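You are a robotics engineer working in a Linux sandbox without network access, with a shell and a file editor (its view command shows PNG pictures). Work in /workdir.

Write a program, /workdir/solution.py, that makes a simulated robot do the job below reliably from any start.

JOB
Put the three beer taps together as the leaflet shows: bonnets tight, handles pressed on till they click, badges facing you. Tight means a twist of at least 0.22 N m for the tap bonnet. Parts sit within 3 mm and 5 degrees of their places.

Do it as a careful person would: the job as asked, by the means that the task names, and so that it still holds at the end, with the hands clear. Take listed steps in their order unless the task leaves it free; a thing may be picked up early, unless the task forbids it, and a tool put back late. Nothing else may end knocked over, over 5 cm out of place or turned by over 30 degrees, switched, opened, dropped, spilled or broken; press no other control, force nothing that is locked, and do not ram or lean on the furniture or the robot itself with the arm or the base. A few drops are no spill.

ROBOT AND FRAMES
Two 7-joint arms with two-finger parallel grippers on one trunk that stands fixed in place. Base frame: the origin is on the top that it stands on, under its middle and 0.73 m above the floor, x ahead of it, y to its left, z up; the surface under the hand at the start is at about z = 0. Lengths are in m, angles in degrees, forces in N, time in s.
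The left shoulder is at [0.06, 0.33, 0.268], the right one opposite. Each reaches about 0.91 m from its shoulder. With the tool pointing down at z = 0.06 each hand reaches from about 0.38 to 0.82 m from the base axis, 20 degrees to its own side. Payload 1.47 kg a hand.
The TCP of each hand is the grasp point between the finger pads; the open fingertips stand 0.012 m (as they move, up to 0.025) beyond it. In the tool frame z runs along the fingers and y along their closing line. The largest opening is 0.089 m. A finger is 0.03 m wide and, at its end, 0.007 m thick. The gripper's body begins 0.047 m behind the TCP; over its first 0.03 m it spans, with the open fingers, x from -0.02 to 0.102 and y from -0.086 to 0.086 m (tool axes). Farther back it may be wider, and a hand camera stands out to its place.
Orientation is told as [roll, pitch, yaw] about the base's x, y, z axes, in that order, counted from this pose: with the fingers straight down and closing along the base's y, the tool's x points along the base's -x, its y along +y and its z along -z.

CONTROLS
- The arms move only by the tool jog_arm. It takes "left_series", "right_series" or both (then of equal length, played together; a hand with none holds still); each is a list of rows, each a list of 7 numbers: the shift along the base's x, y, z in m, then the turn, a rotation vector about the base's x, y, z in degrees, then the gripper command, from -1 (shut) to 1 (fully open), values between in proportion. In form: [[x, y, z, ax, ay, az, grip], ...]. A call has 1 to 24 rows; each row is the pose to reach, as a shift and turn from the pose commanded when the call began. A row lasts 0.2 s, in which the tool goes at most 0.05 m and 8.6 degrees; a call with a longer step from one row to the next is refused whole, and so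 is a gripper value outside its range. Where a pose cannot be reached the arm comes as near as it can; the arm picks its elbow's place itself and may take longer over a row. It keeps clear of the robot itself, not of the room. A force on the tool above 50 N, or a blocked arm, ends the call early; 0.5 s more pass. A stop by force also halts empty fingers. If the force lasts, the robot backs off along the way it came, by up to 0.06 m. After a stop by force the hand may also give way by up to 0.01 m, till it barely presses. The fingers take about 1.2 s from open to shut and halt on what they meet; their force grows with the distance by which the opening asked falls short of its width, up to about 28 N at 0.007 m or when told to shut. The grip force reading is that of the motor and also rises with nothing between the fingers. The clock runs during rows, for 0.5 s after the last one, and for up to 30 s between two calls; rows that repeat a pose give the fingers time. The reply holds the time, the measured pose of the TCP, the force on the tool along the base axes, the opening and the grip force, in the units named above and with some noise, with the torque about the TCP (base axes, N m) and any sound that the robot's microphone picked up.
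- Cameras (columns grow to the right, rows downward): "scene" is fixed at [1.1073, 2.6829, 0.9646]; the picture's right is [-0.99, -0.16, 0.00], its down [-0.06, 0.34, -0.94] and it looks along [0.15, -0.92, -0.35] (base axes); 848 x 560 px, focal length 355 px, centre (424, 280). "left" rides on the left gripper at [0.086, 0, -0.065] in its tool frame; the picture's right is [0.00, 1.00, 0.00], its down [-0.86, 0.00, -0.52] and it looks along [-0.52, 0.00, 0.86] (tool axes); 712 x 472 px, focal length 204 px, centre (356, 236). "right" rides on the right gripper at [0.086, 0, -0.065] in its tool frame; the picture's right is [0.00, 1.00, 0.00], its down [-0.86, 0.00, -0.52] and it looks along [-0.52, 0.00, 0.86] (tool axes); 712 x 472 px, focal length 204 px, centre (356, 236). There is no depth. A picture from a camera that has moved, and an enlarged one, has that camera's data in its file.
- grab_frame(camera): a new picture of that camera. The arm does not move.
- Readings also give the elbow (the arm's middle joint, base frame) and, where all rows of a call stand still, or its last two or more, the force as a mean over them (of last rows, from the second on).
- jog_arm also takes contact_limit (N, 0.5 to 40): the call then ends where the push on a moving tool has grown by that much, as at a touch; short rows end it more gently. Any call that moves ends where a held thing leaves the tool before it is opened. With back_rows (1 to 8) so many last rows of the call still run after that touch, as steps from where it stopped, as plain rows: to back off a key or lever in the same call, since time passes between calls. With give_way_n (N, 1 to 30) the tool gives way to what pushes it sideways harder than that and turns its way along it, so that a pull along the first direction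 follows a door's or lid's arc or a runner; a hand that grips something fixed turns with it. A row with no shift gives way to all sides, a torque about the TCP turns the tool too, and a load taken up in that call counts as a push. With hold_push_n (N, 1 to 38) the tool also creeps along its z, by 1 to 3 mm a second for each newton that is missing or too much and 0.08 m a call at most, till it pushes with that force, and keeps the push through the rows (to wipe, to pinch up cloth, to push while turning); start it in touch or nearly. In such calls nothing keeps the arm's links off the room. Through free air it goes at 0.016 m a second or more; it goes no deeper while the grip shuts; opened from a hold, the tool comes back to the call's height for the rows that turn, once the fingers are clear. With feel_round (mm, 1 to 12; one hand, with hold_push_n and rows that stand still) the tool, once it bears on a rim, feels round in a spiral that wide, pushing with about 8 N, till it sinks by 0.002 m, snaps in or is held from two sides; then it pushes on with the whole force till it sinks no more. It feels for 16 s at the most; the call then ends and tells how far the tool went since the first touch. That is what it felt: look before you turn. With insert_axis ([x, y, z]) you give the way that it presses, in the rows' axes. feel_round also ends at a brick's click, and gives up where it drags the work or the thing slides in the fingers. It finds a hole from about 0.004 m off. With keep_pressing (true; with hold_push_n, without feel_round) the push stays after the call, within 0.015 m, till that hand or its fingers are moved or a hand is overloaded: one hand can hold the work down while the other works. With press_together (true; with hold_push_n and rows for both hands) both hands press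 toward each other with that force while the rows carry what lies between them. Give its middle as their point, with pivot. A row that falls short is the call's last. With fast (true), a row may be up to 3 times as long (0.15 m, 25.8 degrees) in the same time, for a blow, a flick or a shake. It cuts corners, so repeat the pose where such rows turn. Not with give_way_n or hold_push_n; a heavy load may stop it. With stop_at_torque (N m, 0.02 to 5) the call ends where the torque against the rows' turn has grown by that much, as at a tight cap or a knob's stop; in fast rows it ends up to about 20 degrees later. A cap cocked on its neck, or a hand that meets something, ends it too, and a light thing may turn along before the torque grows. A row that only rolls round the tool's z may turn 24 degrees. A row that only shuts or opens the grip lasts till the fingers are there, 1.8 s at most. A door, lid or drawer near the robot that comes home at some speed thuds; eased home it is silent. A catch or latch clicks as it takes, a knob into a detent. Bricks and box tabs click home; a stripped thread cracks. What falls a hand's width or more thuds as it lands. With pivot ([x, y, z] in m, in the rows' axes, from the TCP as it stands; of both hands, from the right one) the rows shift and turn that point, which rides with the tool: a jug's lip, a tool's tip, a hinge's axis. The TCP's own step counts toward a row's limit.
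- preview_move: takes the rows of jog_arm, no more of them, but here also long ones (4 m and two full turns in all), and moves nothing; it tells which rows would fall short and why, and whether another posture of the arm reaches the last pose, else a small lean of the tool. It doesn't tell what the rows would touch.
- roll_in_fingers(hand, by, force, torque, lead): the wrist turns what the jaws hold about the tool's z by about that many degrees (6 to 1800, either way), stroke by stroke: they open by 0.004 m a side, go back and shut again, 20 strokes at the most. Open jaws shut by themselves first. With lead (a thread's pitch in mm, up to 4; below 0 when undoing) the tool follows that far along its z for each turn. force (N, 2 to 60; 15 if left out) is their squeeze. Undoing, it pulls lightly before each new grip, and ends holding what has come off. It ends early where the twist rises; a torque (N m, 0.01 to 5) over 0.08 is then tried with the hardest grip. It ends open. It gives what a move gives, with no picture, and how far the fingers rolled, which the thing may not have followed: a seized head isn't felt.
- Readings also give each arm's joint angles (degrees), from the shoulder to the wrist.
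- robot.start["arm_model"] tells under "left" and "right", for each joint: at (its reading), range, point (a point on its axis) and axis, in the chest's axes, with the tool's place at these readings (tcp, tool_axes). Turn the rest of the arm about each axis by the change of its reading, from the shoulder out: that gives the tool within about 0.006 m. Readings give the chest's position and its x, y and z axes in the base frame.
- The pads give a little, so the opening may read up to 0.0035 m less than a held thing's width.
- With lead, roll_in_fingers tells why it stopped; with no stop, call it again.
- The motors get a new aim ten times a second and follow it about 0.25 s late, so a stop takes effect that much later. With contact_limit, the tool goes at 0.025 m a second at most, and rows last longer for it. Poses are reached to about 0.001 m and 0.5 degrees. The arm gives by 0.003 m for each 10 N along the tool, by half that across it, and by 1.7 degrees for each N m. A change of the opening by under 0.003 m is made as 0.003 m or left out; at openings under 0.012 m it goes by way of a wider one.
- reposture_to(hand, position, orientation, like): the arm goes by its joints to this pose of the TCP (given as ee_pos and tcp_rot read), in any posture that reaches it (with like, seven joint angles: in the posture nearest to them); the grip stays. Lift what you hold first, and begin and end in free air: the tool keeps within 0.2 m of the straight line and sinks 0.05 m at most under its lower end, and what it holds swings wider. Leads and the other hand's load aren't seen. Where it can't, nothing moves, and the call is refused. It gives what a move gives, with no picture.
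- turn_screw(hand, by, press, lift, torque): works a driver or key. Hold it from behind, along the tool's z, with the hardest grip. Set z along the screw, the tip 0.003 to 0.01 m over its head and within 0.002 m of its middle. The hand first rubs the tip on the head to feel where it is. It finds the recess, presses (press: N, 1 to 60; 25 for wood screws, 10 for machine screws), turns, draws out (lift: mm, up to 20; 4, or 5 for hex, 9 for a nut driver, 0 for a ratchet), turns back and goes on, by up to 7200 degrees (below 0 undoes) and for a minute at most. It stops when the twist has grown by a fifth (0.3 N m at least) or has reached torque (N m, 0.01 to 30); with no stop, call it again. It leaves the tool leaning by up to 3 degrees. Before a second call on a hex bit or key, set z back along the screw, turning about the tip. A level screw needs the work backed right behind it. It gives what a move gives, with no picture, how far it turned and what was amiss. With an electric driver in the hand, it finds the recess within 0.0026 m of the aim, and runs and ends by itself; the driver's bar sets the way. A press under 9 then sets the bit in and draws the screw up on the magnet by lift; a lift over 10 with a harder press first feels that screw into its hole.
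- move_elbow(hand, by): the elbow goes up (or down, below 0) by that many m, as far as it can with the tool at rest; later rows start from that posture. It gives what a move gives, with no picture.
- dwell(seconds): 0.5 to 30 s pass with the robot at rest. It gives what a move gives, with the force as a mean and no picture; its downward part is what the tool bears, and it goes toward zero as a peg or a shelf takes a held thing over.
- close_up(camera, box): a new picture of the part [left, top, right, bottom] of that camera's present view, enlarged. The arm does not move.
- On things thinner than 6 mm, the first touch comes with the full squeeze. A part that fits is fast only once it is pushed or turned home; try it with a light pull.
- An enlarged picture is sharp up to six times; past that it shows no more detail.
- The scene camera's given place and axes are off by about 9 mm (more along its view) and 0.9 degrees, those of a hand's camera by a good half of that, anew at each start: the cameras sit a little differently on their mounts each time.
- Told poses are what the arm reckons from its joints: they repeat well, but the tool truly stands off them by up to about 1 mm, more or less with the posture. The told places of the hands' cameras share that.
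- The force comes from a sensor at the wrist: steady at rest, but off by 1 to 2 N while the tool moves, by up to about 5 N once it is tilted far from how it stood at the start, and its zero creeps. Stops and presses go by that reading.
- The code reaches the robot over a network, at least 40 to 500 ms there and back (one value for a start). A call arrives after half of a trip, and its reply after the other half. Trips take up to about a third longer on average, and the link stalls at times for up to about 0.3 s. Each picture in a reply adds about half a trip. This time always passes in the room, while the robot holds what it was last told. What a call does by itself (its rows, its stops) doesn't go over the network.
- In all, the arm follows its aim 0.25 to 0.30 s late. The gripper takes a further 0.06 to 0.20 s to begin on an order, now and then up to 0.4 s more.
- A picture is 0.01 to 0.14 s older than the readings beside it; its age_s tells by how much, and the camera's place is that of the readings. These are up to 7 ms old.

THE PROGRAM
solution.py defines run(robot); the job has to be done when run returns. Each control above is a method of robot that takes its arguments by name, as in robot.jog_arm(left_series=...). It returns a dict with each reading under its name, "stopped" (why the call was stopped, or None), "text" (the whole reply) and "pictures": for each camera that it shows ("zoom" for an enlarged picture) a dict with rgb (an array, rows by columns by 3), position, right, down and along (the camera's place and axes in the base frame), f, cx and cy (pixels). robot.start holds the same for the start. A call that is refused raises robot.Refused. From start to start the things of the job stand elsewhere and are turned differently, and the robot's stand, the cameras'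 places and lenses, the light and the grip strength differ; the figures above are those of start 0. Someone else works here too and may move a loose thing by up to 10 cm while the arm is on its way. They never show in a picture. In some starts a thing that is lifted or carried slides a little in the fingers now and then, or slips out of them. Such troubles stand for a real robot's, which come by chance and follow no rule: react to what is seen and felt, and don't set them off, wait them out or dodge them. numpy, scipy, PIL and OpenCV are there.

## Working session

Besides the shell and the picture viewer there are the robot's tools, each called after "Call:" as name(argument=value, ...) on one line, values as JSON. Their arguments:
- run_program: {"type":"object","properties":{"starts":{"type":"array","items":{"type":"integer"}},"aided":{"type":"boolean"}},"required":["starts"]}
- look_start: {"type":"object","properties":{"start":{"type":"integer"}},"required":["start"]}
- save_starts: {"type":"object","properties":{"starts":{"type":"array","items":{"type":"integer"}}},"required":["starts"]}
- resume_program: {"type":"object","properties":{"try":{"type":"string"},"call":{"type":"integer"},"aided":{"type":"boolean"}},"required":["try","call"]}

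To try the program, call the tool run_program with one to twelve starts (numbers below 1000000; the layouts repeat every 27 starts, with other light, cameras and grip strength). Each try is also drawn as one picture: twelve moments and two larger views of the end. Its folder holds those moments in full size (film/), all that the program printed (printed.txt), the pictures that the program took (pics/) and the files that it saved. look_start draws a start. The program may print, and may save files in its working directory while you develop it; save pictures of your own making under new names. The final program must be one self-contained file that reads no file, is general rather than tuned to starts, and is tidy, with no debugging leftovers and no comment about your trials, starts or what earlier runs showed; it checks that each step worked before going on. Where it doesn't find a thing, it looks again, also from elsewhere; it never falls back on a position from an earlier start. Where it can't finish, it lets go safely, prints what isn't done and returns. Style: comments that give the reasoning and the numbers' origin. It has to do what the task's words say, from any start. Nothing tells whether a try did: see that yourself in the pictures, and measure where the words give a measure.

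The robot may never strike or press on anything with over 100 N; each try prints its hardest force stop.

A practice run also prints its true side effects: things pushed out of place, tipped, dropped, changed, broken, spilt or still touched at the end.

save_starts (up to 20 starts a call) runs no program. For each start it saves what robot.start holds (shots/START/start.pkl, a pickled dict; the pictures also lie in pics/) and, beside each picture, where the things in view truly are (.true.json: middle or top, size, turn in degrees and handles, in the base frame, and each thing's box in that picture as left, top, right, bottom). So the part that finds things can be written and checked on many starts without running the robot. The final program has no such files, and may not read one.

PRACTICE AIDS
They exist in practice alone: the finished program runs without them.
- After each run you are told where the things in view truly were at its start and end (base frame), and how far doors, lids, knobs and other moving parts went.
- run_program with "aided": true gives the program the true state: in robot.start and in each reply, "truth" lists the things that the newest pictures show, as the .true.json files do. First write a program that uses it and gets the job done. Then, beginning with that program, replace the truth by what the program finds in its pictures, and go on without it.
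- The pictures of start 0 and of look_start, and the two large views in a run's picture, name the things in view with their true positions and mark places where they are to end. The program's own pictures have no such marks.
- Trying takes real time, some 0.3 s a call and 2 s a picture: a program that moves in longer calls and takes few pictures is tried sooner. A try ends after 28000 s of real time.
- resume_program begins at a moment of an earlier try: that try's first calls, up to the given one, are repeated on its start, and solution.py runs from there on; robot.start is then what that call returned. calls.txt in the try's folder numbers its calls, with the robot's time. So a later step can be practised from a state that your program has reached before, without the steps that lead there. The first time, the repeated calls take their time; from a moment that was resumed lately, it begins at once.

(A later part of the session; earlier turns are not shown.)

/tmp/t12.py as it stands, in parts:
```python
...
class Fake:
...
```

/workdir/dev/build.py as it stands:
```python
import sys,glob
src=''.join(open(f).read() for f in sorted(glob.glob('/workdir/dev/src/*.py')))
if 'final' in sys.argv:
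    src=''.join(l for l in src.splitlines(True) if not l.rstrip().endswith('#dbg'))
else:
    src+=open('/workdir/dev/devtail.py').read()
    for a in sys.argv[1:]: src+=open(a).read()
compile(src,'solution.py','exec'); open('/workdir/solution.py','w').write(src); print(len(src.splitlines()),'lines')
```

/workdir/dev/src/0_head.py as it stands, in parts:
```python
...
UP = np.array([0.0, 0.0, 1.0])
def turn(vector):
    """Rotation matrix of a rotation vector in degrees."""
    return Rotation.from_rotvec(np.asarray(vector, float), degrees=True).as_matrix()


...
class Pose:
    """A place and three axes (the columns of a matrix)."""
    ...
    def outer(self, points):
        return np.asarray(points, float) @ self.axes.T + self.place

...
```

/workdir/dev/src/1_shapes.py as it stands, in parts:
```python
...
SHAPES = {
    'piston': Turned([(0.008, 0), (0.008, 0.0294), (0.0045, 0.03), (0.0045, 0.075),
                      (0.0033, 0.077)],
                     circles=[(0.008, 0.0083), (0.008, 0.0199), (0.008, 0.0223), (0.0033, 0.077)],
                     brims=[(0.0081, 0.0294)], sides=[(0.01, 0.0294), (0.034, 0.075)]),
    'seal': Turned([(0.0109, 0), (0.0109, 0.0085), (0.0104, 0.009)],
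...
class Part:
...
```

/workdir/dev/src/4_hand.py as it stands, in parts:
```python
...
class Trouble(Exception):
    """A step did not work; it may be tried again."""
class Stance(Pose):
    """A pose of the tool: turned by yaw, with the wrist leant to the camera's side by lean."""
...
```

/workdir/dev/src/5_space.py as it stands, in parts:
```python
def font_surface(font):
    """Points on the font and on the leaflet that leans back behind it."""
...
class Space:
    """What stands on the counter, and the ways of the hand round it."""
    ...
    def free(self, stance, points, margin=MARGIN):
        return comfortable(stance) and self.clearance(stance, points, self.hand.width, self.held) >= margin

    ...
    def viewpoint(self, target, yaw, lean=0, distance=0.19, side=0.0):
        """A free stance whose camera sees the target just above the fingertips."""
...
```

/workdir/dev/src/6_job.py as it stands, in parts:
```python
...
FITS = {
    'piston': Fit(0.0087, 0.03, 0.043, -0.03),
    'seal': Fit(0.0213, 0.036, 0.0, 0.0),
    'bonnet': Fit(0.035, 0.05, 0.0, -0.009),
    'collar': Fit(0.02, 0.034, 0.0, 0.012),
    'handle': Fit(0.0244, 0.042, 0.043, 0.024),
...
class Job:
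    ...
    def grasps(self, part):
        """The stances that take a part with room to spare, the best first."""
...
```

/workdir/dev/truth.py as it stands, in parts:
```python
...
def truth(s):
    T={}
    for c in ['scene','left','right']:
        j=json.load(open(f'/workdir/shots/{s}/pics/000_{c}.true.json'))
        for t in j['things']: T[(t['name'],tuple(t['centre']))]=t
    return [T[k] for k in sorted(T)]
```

```bash
cd /workdir/dev; cat src/5_space.py src/6_job.py; cat /tmp/t12.py
```

```text
def font_surface(font):
    """Points on the font and on the leaflet that leans back behind it."""
    points = []
    for y in (-PITCH, 0, PITCH):
        points += [circle(0.014, z, 10)[0] + [0, y, 0] for z in np.linspace(0.04, RIM, 6)]
        points.append(level_grid((-SOCKET_BACK, y), (0.008, 0.016), SOCKET_TOP, 0.008))
        points.append(level_grid((-0.035, y), (0.02, 0.008), 0.095, 0.008))
    points += [level_grid((-SOCKET_BACK, 0), (0.018, 0.126), z, 0.012) for z in (0.05, 0.075, 0.102)]
    points.append(level_grid((-0.025, 0), (0.07, 0.13), 0.016, 0.014))
    points += [level_grid((-0.1 - 0.7 * z, 0.04), (0, 0.26), z, 0.02) for z in np.arange(0, 0.28, 0.015)]
    return font.outer(np.vstack([p.reshape(-1, 3) for p in points]))


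class Space:
    """What stands on the counter, and the ways of the hand round it."""

    MARGIN = 0.012

    def __init__(self, hand):
        self.hand = hand
        self.fixed = np.zeros((0, 3))
        self.loose, self.mounted = [], []
        self.held = None

    def obstacles(self, but=None):
        return np.vstack([self.fixed] + [p.surface() for p in self.loose + self.mounted if p is not but])

    def clearance(self, stance, points, opening, held=None):
        """How near the hand, with what it holds, comes to the points or to the counter."""
        boxes = hand_boxes(opening)
        near = stance.inner(points[np.linalg.norm(points - stance.place, axis=1) < 0.2])
        ends = np.vstack([corners(boxes[k]) for k in (0, 3, -2, -1)])
        clear = min(gap(near, boxes), stance.outer(ends)[:, 2].min() + 0.003)
        if held:
            box = SHAPES[held.kind].box()
            clear = min(clear, gap(held.pose.inner(near), [box]),
                        (stance @ held.pose).outer(corners(box))[:, 2].min())
        return clear

    def free(self, stance, points, margin=MARGIN):
        return comfortable(stance) and self.clearance(stance, points, self.hand.width, self.held) >= margin

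    def travel(self, goal):
        """Take the hand to a stance by the shortest of some ways that keep clear."""
        points, start = self.obstacles(), self.hand.stance

        def open_way(a, b, margin):
            return all(self.free(s, points, margin) for s in a.path_to(b, 0.012, 6))

        def exits(end):
            # An end that is close to things may be left in any way that comes no closer.
            margin = min(self.MARGIN, 0.8 * self.clearance(end, points, self.hand.width, self.held))
            found = [end]
            for rise in (0, 0.03, 0.06, 0.1, 0.15, 0.2):
                for out, swing in [(0, 0)] + list(itertools.product((0.06, 0.12), (-40, 0, 40))):
                    away = turn((outward(end.place) + swing) * UP) @ [-out, 0, 0]
                    found.append(end.shifted(away + rise * UP))
            return found[1:], functools.cache(lambda s: s is end or open_way(end, s, margin))

        (firsts, may_leave), (lasts, may_arrive) = exits(start), exits(goal)
        ways = [(start, a, b, goal) for a in [start] + firsts[1:] for b in [goal] + lasts[1:]]
        ways.sort(key=lambda w: sum(norm(p.place - q.place) for p, q in zip(w, w[1:])))
        for _, first, last, _ in ways:
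            if may_leave(first) and may_arrive(last) and open_way(first, last, self.MARGIN):
                for stance in dict.fromkeys((first, last, goal)):
                    if stance is not start:
                        self.hand.go(stance)
                return
        raise Trouble('no clear way was found')

    def viewpoint(self, target, yaw, lean=0, distance=0.19, side=0.0):
        """A free stance whose camera sees the target just above the fingertips."""
        points = self.obstacles()
        for further, more in itertools.product((0, 0.03, 0.06, 0.1, 0.15), range(0, 41 - int(lean), 5)):
            sight = self.hand.camera.place + (distance + further) * np.array([-0.39, 0, 0.92]) + [0, side, 0]
            axes = Stance(target, yaw, lean + more).axes
            stance = Stance(target - axes @ sight, yaw, lean + more)
            if self.free(stance, points, self.MARGIN + 0.003):
                return stance
        raise Trouble('no place to look from was found')

    def stereo(self, target, extent, yaw, lean=0, distance=0.19):
        """Two enlarged pictures of what lies within extent of a point, 0.07 m apart."""
        left = self.hand.pose.place - target
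        side = -np.copysign(0.07, left @ Stance(target, yaw).axes[:, 1])
        shots = []
        for offset in (side, 0):
            self.travel(self.viewpoint(target, yaw, lean, distance, offset))
            shots.append(self.close_up(target, extent))
        return shots

    def close_up(self, target, extent):
        away = norm((self.hand.pose @ self.hand.camera).place - target)
        return self.hand.look(target, np.clip(self.hand.size[1] / 2 * away / (self.hand.f * extent), 1.2, 6))


Fit = collections.namedtuple('Fit', 'width opening grip_height seat')
FITS = {
    'piston': Fit(0.0087, 0.03, 0.043, -0.03),
    'seal': Fit(0.0213, 0.036, 0.0, 0.0),
    'bonnet': Fit(0.035, 0.05, 0.0, -0.009),
    'collar': Fit(0.02, 0.034, 0.0, 0.012),
    'handle': Fit(0.0244, 0.042, 0.043, 0.024),
    'badge': Fit(0.008, 0.024, 0.06, -0.006),
}
STEM_TOP = 0.047
WORK_AREA = (0.3, 0.62), (0.19, 0.46)


class Tap:
    def __init__(self, name, rim, socket):
        self.name, self.rim, self.socket = name, rim, socket
        self.stem = rim + STEM_TOP * UP
        self.colour = None
        self.done = []


class Job:
    def __init__(self, robot):
        self.hand = Hand(robot)
        self.space = Space(self.hand)
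        self.taps = []
        self.font = self.front_yaw = self.zero = None

    # ---- looking ----

    def calibrate(self, shots):
        self.hand.mount, agreeing = find_mount(shots)
        print('mount', agreeing, self.hand.mount.place * 1000, turn_between(np.eye(3), self.hand.mount.axes))  #dbg
        for shot in shots:
            shot.correct(self.hand.mount)

    def survey(self):
        hand, space = self.hand, self.space
        wide = []
        rounds = ([(0.33, 0.72, 0.33, -10, 0), (0.3, 0.55, 0.3, -90, 0), (0.3, 0.4, 0.27, -170, 12),
                   (0.27, 0.64, 0.3, -180, -10), (0.27, 0.88, 0.27, -180, 0), (0.3, 0.8, 0.3, -240, 0)],
                  [(0.4, 0.8, 0.3, -180, 0), (0.4, 0.6, 0.3, -180, 15), (0.4, 0.35, 0.3, -180, 0)])
        for stances in rounds:
            for x, y, z, yaw, lean in stances:
                hand.go(Stance([x, y, z], yaw, lean), 0.045)
                wide.append(hand.look())
            self.calibrate(wide)
            self.font = font = find_font(wide, *WORK_AREA)
            if font:
                break
        else:
            raise Trouble('the font was not found')
        space.fixed = font_surface(font)
        self.front_yaw = front = np.degrees(np.arctan2(font.axes[1, 0], font.axes[0, 0])) - 180
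        middle = font.outer([-0.035, 0, RIM])
        near = {}
        for name, x, y, z, yaw, lean in (('back', -0.03, 0.05, 0.2, -60, 0), ('rims', -0.02, 0.06, 0.2, 0, 0),
                                         ('rims', -0.02, -0.06, 0.2, 0, 0), ('rims', 0.08, 0, 0.2, 0, 20),
                                         ('sockets', -0.03, -0.05, 0.22, 90, 0), ('sockets', -0.1, 0, 0.23, 90, 0)):
            space.travel(Stance(font.outer([x, y, z]), front + yaw, lean))
            near.setdefault(name, []).append(space.close_up(middle, 0.11))
            if name == 'rims':
                wide.append(hand.look())
        self.calibrate(wide + sum(near.values(), []))
        for name, y in (('left', -PITCH), ('middle', 0), ('right', PITCH)):
            rim, rim_support = refined(near['rims'], 'rim', Pose(font.outer([0, y, RIM])))
            socket, support = refined(near['sockets'] + near['rims'], 'socket',
                                      Pose(rim.place + font.axes @ [-SOCKET_BACK, 0, SOCKET_TOP - RIM], font.axes), False)
            print('tap', rim.place * 1000, '%.2f' % rim_support, socket.place * 1000, '%.2f' % support)  #dbg
            self.taps.append(Tap(name, rim.place, Pose(socket.place, font.axes)))
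        self.take_stock(wide, *WORK_AREA)
        for x, y, lean in ((-0.07, 0.06, 15), (-0.08, 0.13, 10), (-0.04, 0, 25)):
            space.travel(Stance(font.outer([x, y, 0.24]), front, lean))
            colours = read_colours(space.close_up(font.outer([-0.17, y + 0.02, 0.07]), 0.1), font)
            print('colours', colours)  #dbg
            if colours:
                for tap, colour in zip(self.taps, colours):
                    tap.colour = colour
                return

    def take_stock(self, shots, middle, half, floors=(BOARD,)):
        """Replace what was known of the loose parts in an area by what the pictures show."""
        def within(part):
            return (abs(part.pose.place[:2] - middle) < half).all()

        kept = [part for part in self.space.loose if not within(part)]
        for kind in FITS:
            for colour in COLOURS if kind in ('handle', 'badge') else (None,):
                kept += [p for p in find_parts(shots, kind, colour, middle, half, floors) if within(p)]
        self.space.loose = kept
        print('stock', [(p.kind, p.colour, *map(int, p.pose.place * 1000)) for p in kept])  #dbg

    def scan(self, middle):
        target = np.r_[middle[:2], 0.03]
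        shots = []
        for swing, side in ((40, 0.06), (0, 0), (-40, -0.06)):
            self.space.travel(self.space.viewpoint(target, outward(target) + swing, 0, 0.26, side))
            shots.append(self.space.close_up(target, 0.19))
        self.take_stock(shots, target[:2], (0.13, 0.13), (0, BOARD))

    def locate(self, kind, colour):
        """Find a loose part of this kind and measure it from close by."""
        space = self.space
        shape = SHAPES[kind]
        areas = [(0.28, y) for y in (0.33, 0.87, 0.6)] + [(0.4, y) for y in (0.75, 0.5, 0.25, 0.95)]
        while True:
            known = [p for p in space.loose if (p.kind, p.colour) == (kind, colour)]
            if known:
                part = max(known, key=lambda p: norm(p.pose.place[:2] - SHOULDER[:2]))
                grasp = self.grasps(part)[0]
                shots = space.stereo(part.pose.outer(shape.height / 2 * UP),
                                     max(0.4 * shape.height, shape.radius) + 0.022, grasp.yaw, grasp.lean)
                pose, support = refined(shots, kind, part.pose)
                print('located', kind, colour, pose.place * 1000, 'moved', (pose.place - part.pose.place) * 1000, '%.2f' % support)  #dbg
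                if support > LEAST_SUPPORT and norm(pose.place - part.pose.place) < 0.008:
                    part.pose = pose
                    return part
                areas.insert(0, part.pose.place)
                if len(areas) > 9:
                    space.loose.remove(part)
            if not areas:
                raise Trouble(f'no {kind} was found')
            self.scan(areas.pop(0))

    # ---- picking ----

    def grasps(self, part):
        """The stances that take a part with room to spare, the best first."""
        fit, foot = FITS[part.kind], part.pose.place
        points = self.space.obstacles(but=part)
        if part.kind == 'badge':
            yaws = [np.degrees(np.arctan2(part.pose.axes[1, 0], part.pose.axes[0, 0])) - 90]
        else:
            yaws = outward(foot) + np.arange(-90, 91, 15)
        rated = []
        for yaw, lean in itertools.product(yaws, range(-10, 41, 5)):
            axes, slope = Stance(foot, yaw, lean).axes, np.radians(abs(lean))
            # A leaning fingertip takes the part nearer its lower corner, which stays off the board.
            along = 0.0075 * np.clip(lean / 15, -1, 1)
            height = max(fit.grip_height, 0.0022 + (0.015 - abs(along)) * np.sin(slope))
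            grasp = Stance(foot + height * UP - axes @ [along, 0, fingertip(fit.width)], yaw, lean)
            way = [grasp.shifted(-d * axes[:, 2]) for d in (0, 0.02, 0.04)] + [grasp.shifted(0.03 * UP)]
            if all(map(comfortable, way)):
                clear = min(self.space.clearance(s, points, fit.opening) for s in way)
                rated.append((abs(lean) / 10 + abs(yaw - outward(foot) + 20) / 60 - min(clear, 0.012) * 500
                              + 100 * (clear < 0.002), grasp))
        rated = [grasp for cost, grasp in sorted(rated, key=lambda r: r[0]) if cost < 50]
        if not rated:
            raise Trouble(f'the {part.kind} cannot be reached')
        return rated

    def pick(self, kind, colour):
        hand, space, fit = self.hand, self.space, FITS[kind]
        hand.grip(fit.opening)
        part = self.locate(kind, colour)
        grasp = next((g for g in self.grasps(part)[:8] if hand.reaches([g.shifted(-0.04 * g.axes[:, 2]), g])), None)
        if grasp is None:
            raise Trouble(f'the {kind} cannot be reached')
        above = grasp.shifted(-(SHAPES[kind].height - fit.grip_height + 0.018) * grasp.axes[:, 2])
        space.travel(above)
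        if hand.move(grasp.shifted(0.002 * UP), contact_limit=4):
            print('touch', hand.pose.place - grasp.place, hand.reply['stopped'])  #dbg
            hand.go(above)
            raise Trouble(f'the fingers met something above the {kind}')
        hand.settle(grasp)
        before = hand.pose
        hand.grip(0 if kind != 'seal' else 0.016)
        print('grip', kind, 'yaw %.0f lean %.0f' % (grasp.yaw, grasp.lean), (before.place - grasp.place) * 1000, hand.width, hand.reply['left_grip_force'], hand.force, 'elbow', hand.reply['left_elbow'], hand.reply['left_joint angles'])  #dbg
        if abs(hand.width - fit.width) > 0.003:
            hand.grip(fit.opening)
            hand.go(above)
            raise Trouble(f'the fingers did not close on the {kind}')
        held = before.inverse() @ part.pose
        held.place[1] = 0
        space.loose.remove(part)
        space.held = Part(kind, colour, held)
        hand.go(grasp.shifted(0.03 * UP), 0.006)

    # ---- placing ----

    def measure_hold(self):
        """Look at the part in the fingers, which may have slid."""
        hand, held = self.hand, self.space.held
        shape, tool = SHAPES[held.kind], hand.pose
        shot = self.space.close_up((tool @ held.pose).outer(0.4 * shape.height * UP),
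                                   max(0.45 * shape.height, shape.radius) + 0.012)
        pivot = held.pose.outer(max(FITS[held.kind].grip_height + 0.015, 0) * UP if FITS[held.kind].grip_height else shape.height / 2 * UP)

        def posed(x):
            swing = turn([0, x[3], 0])
            return tool @ Pose(pivot + swing @ (held.pose.place - pivot) + x[:3], swing @ held.pose.axes)

        pose, support = fit_edges([shot], shape, posed, [0.001, 0.0005, 0.002, 2], (0.003, 0.0015, 0.001, 0.0007))
        seen = tool.inverse() @ pose
        print('held', held.kind, 'shift', (seen.place - held.pose.place) * 1000, turn_between(held.pose.axes, seen.axes), '%.2f' % support, hand.width)  #dbg
        DEV(self, 'held', held)  #dbg

    def placing(self, foot):
        """The stance that stands the held part upright with its foot at this place."""
        held = self.space.held
        axis = held.pose.axes[:, 2]
        lean = np.degrees(np.arctan2(-axis[0], -axis[2]))
        yaw = self.front_yaw
        if held.kind == 'badge':
            yaw += 90 * np.sign(held.pose.axes[1, 0])
        return Stance(foot - Stance(foot, yaw, lean).axes @ held.pose.place, yaw, lean)

    def press(self, lowest, most, home=None):
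        """Push straight down till the TCP is this low, the force is reached or the part is home."""
        hand = self.hand
        line, clicked = hand.pose.place, False
        for _ in range(40):
            push, height = hand.force - self.zero, hand.pose.place[2]
            if push[2] > most or height < lowest or clicked:
                break
            step = min(0.003, 0.00045 * (most - push[2]) + 0.0005)
            side = (0.6 * (line - hand.pose.place) + 0.0002 * push) * [1, 1, 0]
            stopped = hand.jog([hand.stance.shifted(side - step * UP)])
            clicked = 'heard' in hand.reply['text']
            print('   press', (hand.pose.place - line) * 1000, hand.force - self.zero, clicked, stopped)  #dbg
            if stopped or home and height < home and height - hand.pose.place[2] < 0.3 * step:
                break
        return clicked

    def ease_off(self):
        """Take the spring out of the arm, so that it does not jump when the fingers open."""
        hand = self.hand
        hand.jog([Stance(hand.pose.place, hand.stance.yaw, hand.stance.lean)] * 2)

    def place(self, tap):
        hand, space = self.hand, self.space
        kind = space.held.kind
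        mouth = {'piston': tap.rim, 'badge': tap.socket.place}.get(kind, tap.stem)
        seat = np.r_[mouth[:2], tap.rim[2] + max(FITS[kind].seat, 0 if kind == 'bonnet' else -1)]
        for attempt in range(3):
            space.travel(self.placing(mouth + 0.016 * UP))
            self.measure_hold()
            hand.settle(self.placing(mouth + 0.004 * UP))
            self.zero = hand.force
            home = self.placing(seat)
            stopped = hand.move(home, contact_limit=3.5)
            depth = mouth[2] - (hand.pose @ space.held.pose).place[2]
            print('down', kind, 'depth %.1f of %.1f' % (depth * 1000, (mouth[2] - seat[2]) * 1000), hand.force - self.zero, stopped and stopped[:60])  #dbg
            if depth < 0.003:
                hand.jog([hand.stance], hold_push_n=8, feel_round=5, insert_axis=[0, 0, -1])
                depth = mouth[2] - (hand.pose @ space.held.pose).place[2]
                print('FELT', 'depth %.1f' % (depth * 1000), (hand.pose.place - home.place) * 1000, hand.reply['text'].split('chest axes')[1][50:], hand.reply['stopped'])  #dbg
            if depth >= 0.003:
                break
            hand.move(hand.stance.shifted(0.016 * UP))
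        else:
            raise Trouble(f'the {kind} did not go on')
        level = home.place[2]
        if kind == 'piston':
            self.press(level - 0.003, 38, home=level + 0.002)
        elif kind == 'handle':
            print('clicked', self.press(level - 0.005, 40))  #dbg
        elif kind == 'bonnet':
            self.press(level - 0.003, 5)
        else:
            self.press(level - 0.002, 20, home=level + 0.0015)
        print('seated at', (hand.pose.place - home.place) * 1000)  #dbg
        self.ease_off()
        hand.grip(FITS[kind].opening)
        part = Part(kind, space.held.colour, Pose([*mouth[:2], tap.rim[2] + FITS[kind].seat], self.font.axes))
        space.held = None
        if kind == 'bonnet':
            self.screw(tap)
        space.mounted.append(part)
        top = max(tap.stem[2], part.pose.place[2] + SHAPES[kind].height)
        hand.go(hand.stance.shifted((top + 0.045 - hand.pose.place[2]) * UP), 0.015)
        return part

    def screw(self, tap):
        hand = self.hand
        start = Stance(tap.rim + 0.022 * UP, outward(tap.rim) + 80)
        turned, snug = 0, False
        for _ in range(14):
            hand.go(start)
            self.zero, rest = hand.force, hand.reply['left_moment'][2]
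            hand.grip(0)
            if snug:
                twists = []
                while len(twists) < 14 and max(twists, default=0) < 0.33:
                    hand.jog([Stance(start.place, hand.stance.yaw - 2.5)])
                    twists.append(hand.reply['left_moment'][2] - rest)
                print('twists', np.array(twists))  #dbg
                if max(twists) >= 0.28:
                    hand.grip(FITS['bonnet'].opening)
                    return
                snug = False
            else:
                if turned < 300:
                    self.press(start.place[2] - 0.006, 5)
                else:
                    hand.jog([start.shifted(-0.0012 * UP)])
                rows = hand.stance.path_to(Stance(hand.stance.place, start.yaw - 170), 1, 23 if turned < 800 else 9)
                snug = bool(hand.jog(rows, stop_at_torque=0.18))
            turned += start.yaw - hand.stance.yaw
            print('   stroke %.0f' % turned, hand.pose.place * 1000, hand.force - self.zero, hand.reply['left_moment'], hand.width, hand.reply['stopped'], 'heard' in hand.reply['text'])  #dbg
            self.ease_off()
            hand.grip(FITS['bonnet'].opening)
        raise Trouble('the bonnet did not get tight')

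    def check(self, tap, part):
        shape, kind = SHAPES[part.kind], part.kind
        top = part.pose.outer(shape.height * UP)
        if kind in ('handle', 'badge'):
            shots = self.space.stereo(top - 0.03 * UP, 0.055, self.hand.stance.yaw, 0, 0.18)
        else:
            shots = self.space.stereo(tap.stem - 0.02 * UP, 0.04, self.front_yaw, 0, 0.17)
            stem, support = refined(shots, 'stem', Pose(tap.stem))
            print('stem', (stem.place - tap.rim) * 1000, '%.2f' % support)  #dbg
            if support > 0.4:
                tap.stem = stem.place
        if kind != 'piston':
            pose, support = refined(shots, kind, part.pose)
            print('check', kind, (pose.place - part.pose.place) * 1000, '%.2f' % support)  #dbg

    def mount(self, kind, tap):
        colour = tap.colour if kind in ('handle', 'badge') else None
        for _ in range(3):
            try:
                print('=====', kind, tap.name, self.hand.reply['time'])  #dbg
                if not self.space.held:
                    self.pick(kind, colour)
                self.check(tap, self.place(tap))
                tap.done.append(kind)
                return
            except Trouble as trouble:
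                print('TROUBLE', kind, tap.name, trouble, self.hand.reply['text'].split('chest axes')[1][50:], self.hand.width)  #dbg
                DEV(self, 'trouble', None)  #dbg
                if self.space.held and self.hand.width < FITS[kind].width - 0.003:
                    self.space.held = None
                    raise


def run(robot):
    job = Job(robot)
    try:
        job.survey()
        for kind in FITS:
            for tap in job.taps:
                job.mount(kind, tap)
    except Trouble as trouble:
        print('Stopped:', trouble)
exec(open('/workdir/dev/off.py').read())
# dry run of the planner with a fake hand and true places
class Fake:
    def __init__(s): s.stance=s.pose=Stance([.3,.8,.3],-240); s.width=.03; s.camera=Pose([.0862,0,-.0653]); s.n=0
    def go(s,g,step=0): s.stance=s.pose=g; s.n+=1
for st in (0,3,8,12,17):
    V=None
    job=Job.__new__(Job); job.hand=h=Fake(); job.space=sp=Space(h); job.font=font=Pose([.26,.64,0]); sp.fixed=font_surface(font); job.front_yaw=-180
    for t in truth(st):
        k=[k for k in FITS if k in t['name']]
        if k: sp.loose.append(Part(k[0],None,Pose([*t['centre'][:2],.008],turn((t['yaw']-90)*UP))))
    t0=time.time(); out=[]
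    for kind in FITS:
        for i,p in enumerate(sorted([p for p in sp.loose if p.kind==kind],key=lambda p:-norm(p.pose.place[:2]-SHOULDER[:2]))):
            h.width=FITS[kind].opening; g=job.grasps(p)[0]; h.n=0
            v=sp.viewpoint(p.pose.outer(SHAPES[kind].height/2*UP),g.yaw,g.lean,.19,.07); sp.travel(v); v=sp.viewpoint(p.pose.outer(SHAPES[kind].height/2*UP),g.yaw,g.lean); sp.travel(v)
            sp.travel(g.shifted(-(SHAPES[kind].height - FITS[kind].grip_height + 0.018) * g.axes[:, 2]))
            cl=sp.clearance(g,sp.obstacles(but=p),h.width)
            sp.loose.remove(p); sp.held=Part(kind,None,g.inverse()@p.pose); h.width=FITS[kind].width; h.go(g.shifted(.03*UP))
            m=np.array([.19 if kind=='badge' else .26,.55+.09*i,{'piston':.106,'badge':.117}.get(kind,.153)])
            sp.travel(job.placing(m+.016*UP)); sp.held=None; sp.mounted.append(Part(kind,None,Pose([*m[:2],.106+FITS[kind].seat]))); h.go(h.stance.shifted(.06*UP))
            out.append('%s %.0f/%.0f/%.0f c%.0f n%d'%(kind[:3],g.yaw,g.lean,v.lean,cl*1000,h.n))
    print(st,out,'%.1f'%(time.time()-t0))
```

```bash
cd /workdir/dev; cat > /tmp/t13.py <<'E'
exec(open('/tmp/t12.py').read().split('for st in')[0])
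st=3
job=Job.__new__(Job); job.hand=h=Fake(); job.space=sp=Space(h); job.font=font=Pose([.26,.64,0]); sp.fixed=font_surface(font); job.front_yaw=-180
for t in truth(st):
    k=[k for k in FITS if k in t['name']]
    if k: sp.loose.append(Part(k[0],None,Pose([*t['centre'][:2],.008],turn((t['yaw']-90)*UP))))
for p in sp.loose:
    h.width=FITS[p.kind].opening; g=job.grasps(p)[0]
    r=[]
    for side in (.07,-.07,0):
        try: v=sp.viewpoint(p.pose.outer(SHAPES[p.kind].height/2*UP),g.yaw,g.lean,.19,side); r.append(v.lean)
        except Trouble: r.append(None)
    print(p.kind,p.pose.place,g.yaw,g.lean,r)
E
python3 /tmp/t13.py
```

```text
collar [0.301 0.975 0.008] -125.48787077332905 0.0 [None, 0.0, 0.0]
collar [0.31  0.921 0.008] -142.92893772068456 0.0 [0.0, 0.0, 0.0]
collar [0.319 0.866 0.008] -145.7902493999655 0.0 [5.0, 0.0, 0.0]
badge [0.389 0.523 0.008] -100.0 0.0 [0.0, 0.0, 0.0]
handle [0.236 0.964 0.008] -120.51478854654152 0.0 [0.0, 0.0, 0.0]
badge [0.404 0.612 0.008] -100.0 0.0 [0.0, 0.0, 0.0]
seal [0.231 0.376 0.008] -179.94352857261202 10.0 [10.0, 15.0, 15.0]
seal [0.259 0.329 0.008] -195.2879160665571 5.0 [5.0, 15.0, 10.0]
seal [0.288 0.281 0.008] -207.12907619810278 0.0 [0.0, 5.0, 5.0]
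bonnet [0.313 0.36  0.008] -203.23761032506073 0.0 [0.0, 5.0, 0.0]
bonnet [0.344 0.309 0.008] -199.22896343989 0.0 [0.0, 0.0, 0.0]
piston [0.175 0.343 0.008] -203.5504652961577 30.0 [30.0, 30.0, 30.0]
piston [0.204 0.295 0.008] -208.6611537069055 20.0 [20.0, 20.0, 20.0]
piston [0.232 0.248 0.008] -220.48920055628673 10.0 [10.0, 10.0, 10.0]
badge [0.418 0.7   0.008] -100.0 0.0 [0.0, 0.0, 0.0]
handle [0.245 0.91  0.008] -122.69088962003329 0.0 [0.0, 0.0, 0.0]
```

```bash
cd /workdir/dev; python3 - <<'E'
import re
p='src/5_space.py'; s=open(p).read()
old=s[s.index("        for further, more in itertools.product((0, 0.03"):s.index("        raise Trouble('no place to look from")]
new='''        changes = itertools.product((0, 0.03, 0.06, 0.1, 0.15), range(-40, 41, 5), range(-60, 61, 20))
        for further, more, swing in sorted(changes, key=lambda c: 600 * c[0] + abs(c[1]) + abs(c[2])):
            sight = self.hand.camera.place + (distance + further) * np.array([-0.39, 0, 0.92]) + [0, side, 0]
            axes = Stance(target, yaw + swing, lean + more).axes
            stance = Stance(target - axes @ sight, yaw + swing, lean + more)
            if -30 <= stance.lean <= 45 and self.free(stance, points, self.MARGIN + 0.003):
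                return stance
'''
s=s.replace(old,new); open(p,'w').write(s)
E
sed -i 's/for st in (0,3,8,12,17)/for st in range(20)/' /tmp/t12.py; python3 /tmp/t12.py 2>&1 | cut -c1-600; python3 build.py
```

```text
0 ['pis -173/15/15 c17 n7', 'pis -189/20/20 c15 n8', 'pis -210/20/20 c52 n8', 'sea -183/0/5 c12 n8', 'sea -196/0/10 c14 n7', 'sea -211/5/10 c14 n7', 'bon -244/0/0 c14 n7', 'bon -212/0/0 c15 n7', 'col -142/0/0 c13 n7', 'col -159/0/0 c12 n8', 'col -161/0/0 c12 n7', 'han -121/0/0 c19 n8', 'han -123/0/0 c55 n7', 'bad -96/0/0 c48 n7', 'bad -96/0/0 c47 n9', 'bad -96/0/0 c55 n9'] 6.0
1 ['pis -160/0/5 c15 n7', 'pis -158/10/15 c17 n8', 'pis -190/20/20 c52 n8', 'sea -169/0/0 c12 n9', 'sea -181/0/5 c13 n7', 'sea -193/0/5 c14 n9', 'bon -140/0/0 c15 n8', 'bon -197/0/0 c15 n7', 'col -140/0/0 c13 n7', 'col -157/0/0 c12 n8', 'col -160/0/0 c14 n7', 'han -120/0/0 c20 n8', 'han -121/0/0 c55 n7', 'bad -90/0/0 c26 n9', 'bad -90/0/0 c22 n10', 'bad -90/0/0 c22 n9'] 6.7
2 ['pis -162/0/5 c18 n7', 'pis -158/10/15 c19 n8', 'pis -188/20/20 c52 n8', 'sea -188/0/0 c12 n8', 'sea -183/0/5 c12 n7', 'sea -196/0/10 c14 n7', 'bon -145/0/0 c15 n8', 'bon -201/0/0 c15 n7', 'col -127/0/0 c14 n7', 'col -145/0/0 c12 n7', 'col -148/0/0 c14 n7', 'han -122/0/0 c15 n8', 'han -125/0/0 c55 n7', 'bad -92/0/0 c47 n7', 'bad -92/0/0 c47 n9', 'bad -92/0/0 c71 n8'] 5.5
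3 ['pis -220/10/10 c28 n9', 'pis -209/20/20 c24 n8', 'pis -189/30/30 c41 n8', 'sea -207/0/5 c14 n7', 'sea -195/5/10 c14 n7', 'sea -180/10/15 c14 n8', 'bon -199/0/0 c15 n7', 'bon -188/0/0 c15 n7', 'col -125/0/0 c14 n7', 'col -143/0/0 c13 n7', 'col -146/0/0 c14 n7', 'han -121/0/0 c15 n8', 'han -123/0/0 c55 n7', 'bad -100/0/0 c46 n7', 'bad -100/0/0 c47 n9', 'bad -100/0/0 c56 n9'] 6.3
4 ['pis -174/5/10 c15 n7', 'pis -186/10/15 c14 n8', 'pis -203/15/15 c52 n8', 'sea -183/0/0 c12 n7', 'sea -193/0/0 c14 n7', 'sea -206/0/5 c14 n7', 'bon -143/0/0 c15 n7', 'bon -153/0/0 c14 n7', 'bon -209/0/0 c15 n7', 'col -150/0/0 c14 n7', 'han -128/0/0 c13 n8', 'han -130/0/0 c12 n8', 'han -133/0/0 c55 n7', 'bad -98/0/0 c39 n9', 'bad -98/0/0 c28 n9', 'bad -98/0/0 c17 n9'] 8.8
5 ['pis -160/5/10 c21 n8', 'pis -170/20/20 c17 n8', 'pis -188/30/30 c41 n8', 'sea -174/0/5 c12 n8', 'sea -185/5/10 c12 n8', 'sea -200/10/15 c14 n8', 'bon -153/0/0 c15 n8', 'bon -149/0/5 c15 n7', 'bon -207/0/5 c15 n8', 'col -128/-5/-5 c13 n7', 'col -146/0/0 c14 n7', 'han -124/0/0 c13 n8', 'han -126/0/0 c55 n7', 'bad -90/0/0 c29 n9', 'bad -90/0/0 c24 n10', 'bad -90/0/0 c23 n10'] 6.2
6 ['pis -210/15/15 c19 n7', 'pis -193/20/20 c18 n8', 'pis -173/20/20 c52 n8', 'sea -202/0/5 c12 n7', 'sea -189/0/5 c12 n7', 'sea -175/0/5 c14 n9', 'bon -213/0/0 c14 n7', 'bon -217/0/0 c15 n7', 'bon -175/0/0 c15 n8', 'col -180/0/0 c13 n7', 'col -121/0/0 c14 n8', 'han -128/0/0 c24 n8', 'han -129/0/0 c55 n7', 'bad -83/0/0 c34 n8', 'bad -83/0/0 c42 n10', 'bad -83/0/0 c51 n9'] 6.0
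Traceback (most recent call last):
  File "/tmp/t12.py", line 21, in <module>
    sp.travel(job.placing(m+.016*UP)); sp.held=None; sp.mounted.append(Part(kind,None,Pose([*m[:2],.106+FITS[kind].seat]))); h.go(h.stance.shifted(.06*UP))
    ~~~~~~~~~^^^^^^^^^^^^^^^^^^^^^^^^
  File "/workdir/dev/src/5_space.py", line 70, in travel
    raise Trouble('no clear way was found')
Trouble: no clear way was found
1164 lines
```

Call:
run_program(starts=[0], aided=true)

```text
start 0: the program ran to its end; ended at 1348 s after 777 calls; force stops 0; side effects: none; picture: runs/023_start0/film.png
truly, at the start (base frame, m): tap piston middle [0.196, 0.294, 0.047], turned 73.0 degrees; red seal middle [0.258, 0.275, 0.013], turned 73.0 degrees; brass collar middle [0.304, 0.822, 0.014], turned 92.0 degrees; teal badge middle [0.411, 0.732, 0.048], turned 84.0 degrees; tap piston middle [0.212, 0.346, 0.047], turned 73.0 degrees; red seal middle [0.274, 0.328, 0.013], turned 73.0 degrees; brass collar middle [0.303, 0.877, 0.014], turned 92.0 degrees; orange badge middle [0.392, 0.553, 0.048], turned 84.0 degrees; tap piston middle [0.227, 0.399, 0.047], turned 73.0 degrees; red seal middle [0.29, 0.38, 0.013], turned 73.0 degrees; brass collar middle [0.301, 0.932, 0.014], turned 92.0 degrees; purple badge middle [0.401, 0.642, 0.048], turned 84.0 degrees; tap bonnet middle [0.316, 0.252, 0.019], turned 73.0 degrees; teal tap handle middle [0.237, 0.875, 0.049], turned 92.0 degrees; tap bonnet middle [0.333, 0.31, 0.019], turned 73.0 degrees; orange tap handle middle [0.235, 0.93, 0.049], turned 92.0 degrees
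truly, at the end (base frame, m): brass collar middle [0.26, 0.73, 0.124], turned 89.0 degrees; brass collar middle [0.26, 0.64, 0.124], turned 72.0 degrees; orange badge middle [0.19, 0.639, 0.14], turned 90.0 degrees; brass collar middle [0.26, 0.55, 0.124], turned 53.0 degrees; purple badge middle [0.19, 0.731, 0.14], turned 90.0 degrees; tap bonnet middle [0.26, 0.73, 0.107], turned 88.0 degrees; teal tap handle middle [0.26, 0.55, 0.172], turned 35.0 degrees; tap bonnet middle [0.26, 0.64, 0.107], turned 131.0 degrees; orange tap handle middle [0.26, 0.64, 0.172], turned 33.0 degrees; tap bonnet middle [0.26, 0.55, 0.108], turned 40.0 degrees; purple tap handle middle [0.261, 0.731, 0.172], turned 37.0 degrees; leaflet middle [0.031, 0.681, 0.133], turned 93.0 degrees; handle board middle [0.27, 0.876, 0.009], turned 92.0 degrees; badge rest middle [0.401, 0.642, 0.01], turned 84.0 degrees; regatta trophy middle [-0.15, 0.842, 0.429], turned 90.0 degrees; teal t-shirt middle [0.295, -0.132, 0.026], its own corners (two of the hem, then the upper outer ends) [[0.35, -0.109, 0.006], [0.325, -0.156, 0.002], [0.286, -0.098, 0.001], [0.297, -0.278, 0.007]], the middle of its top edge [0.256, -0.17, 0.002], 21% lying open
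8] 0.64
grip badge yaw -96 lean 0 [ 0.1   0.08 -0.03] 0.0081 28.3 [ 0.5 -0.5  0.5] elbow [0.102, 0.3581, 0.561] [-37.1, -0.4, 3.2, 142.3, 0.1, 37.7, 49.2]
held badge shift [ 3.17  0.29 -1.32] [-0.    1.66 -0.  ] 0.64 0.0081
     truth-minus-belief [ 0.16 -0.71  0.14] tilt 0
down badge depth 15.6 of 16.8 [-0.3  1.7  1.8] None
   press [0.2 0.3 0. ] [-1.3 -1.5  9.2] False None
seated at [0.71 0.68 1.19]
check badge [-0.1  -0.16  0.82] 0.75
===== badge right 1298.6
located badge purple [401.46 641.91   7.89] moved [ 0.2   0.11 -0.59] 0.63
grip badge yaw -96 lean 0 [ 0.14  1.09 -0.06] 0.0081 28.1 [ 0.8 -0.1  0. ] elbow [0.141, 0.3951, 0.5471] [-34.8, 10.3, -7.8, 128.8, 2.5, 41.1, 39.7]
held badge shift [ 7.45  0.17 -4.39] [ 0.    4.02 -0.  ] 0.68 0.0081
     truth-minus-belief [-0.09  1.95  0.31] tilt 0
down badge depth 15.8 of 16.5 [-0.2 -2.1  1.4] None
   press [ 0.1 -0.2  0. ] [-0.8 -3.5  6.5] False None
seated at [-0.15 -0.63  0.79]
check badge [-0.03  0.47  0.52] 0.74
real time 1314
.........................................................................................................................................................................................................................................................................................................................................................................................................................................................................................................................................................................................................................................................................................................................................................................................................................................................................................................................................................................................................................................................................................................................................................................................................................................................................................................................................................................................................................................................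...................................................................................................
```

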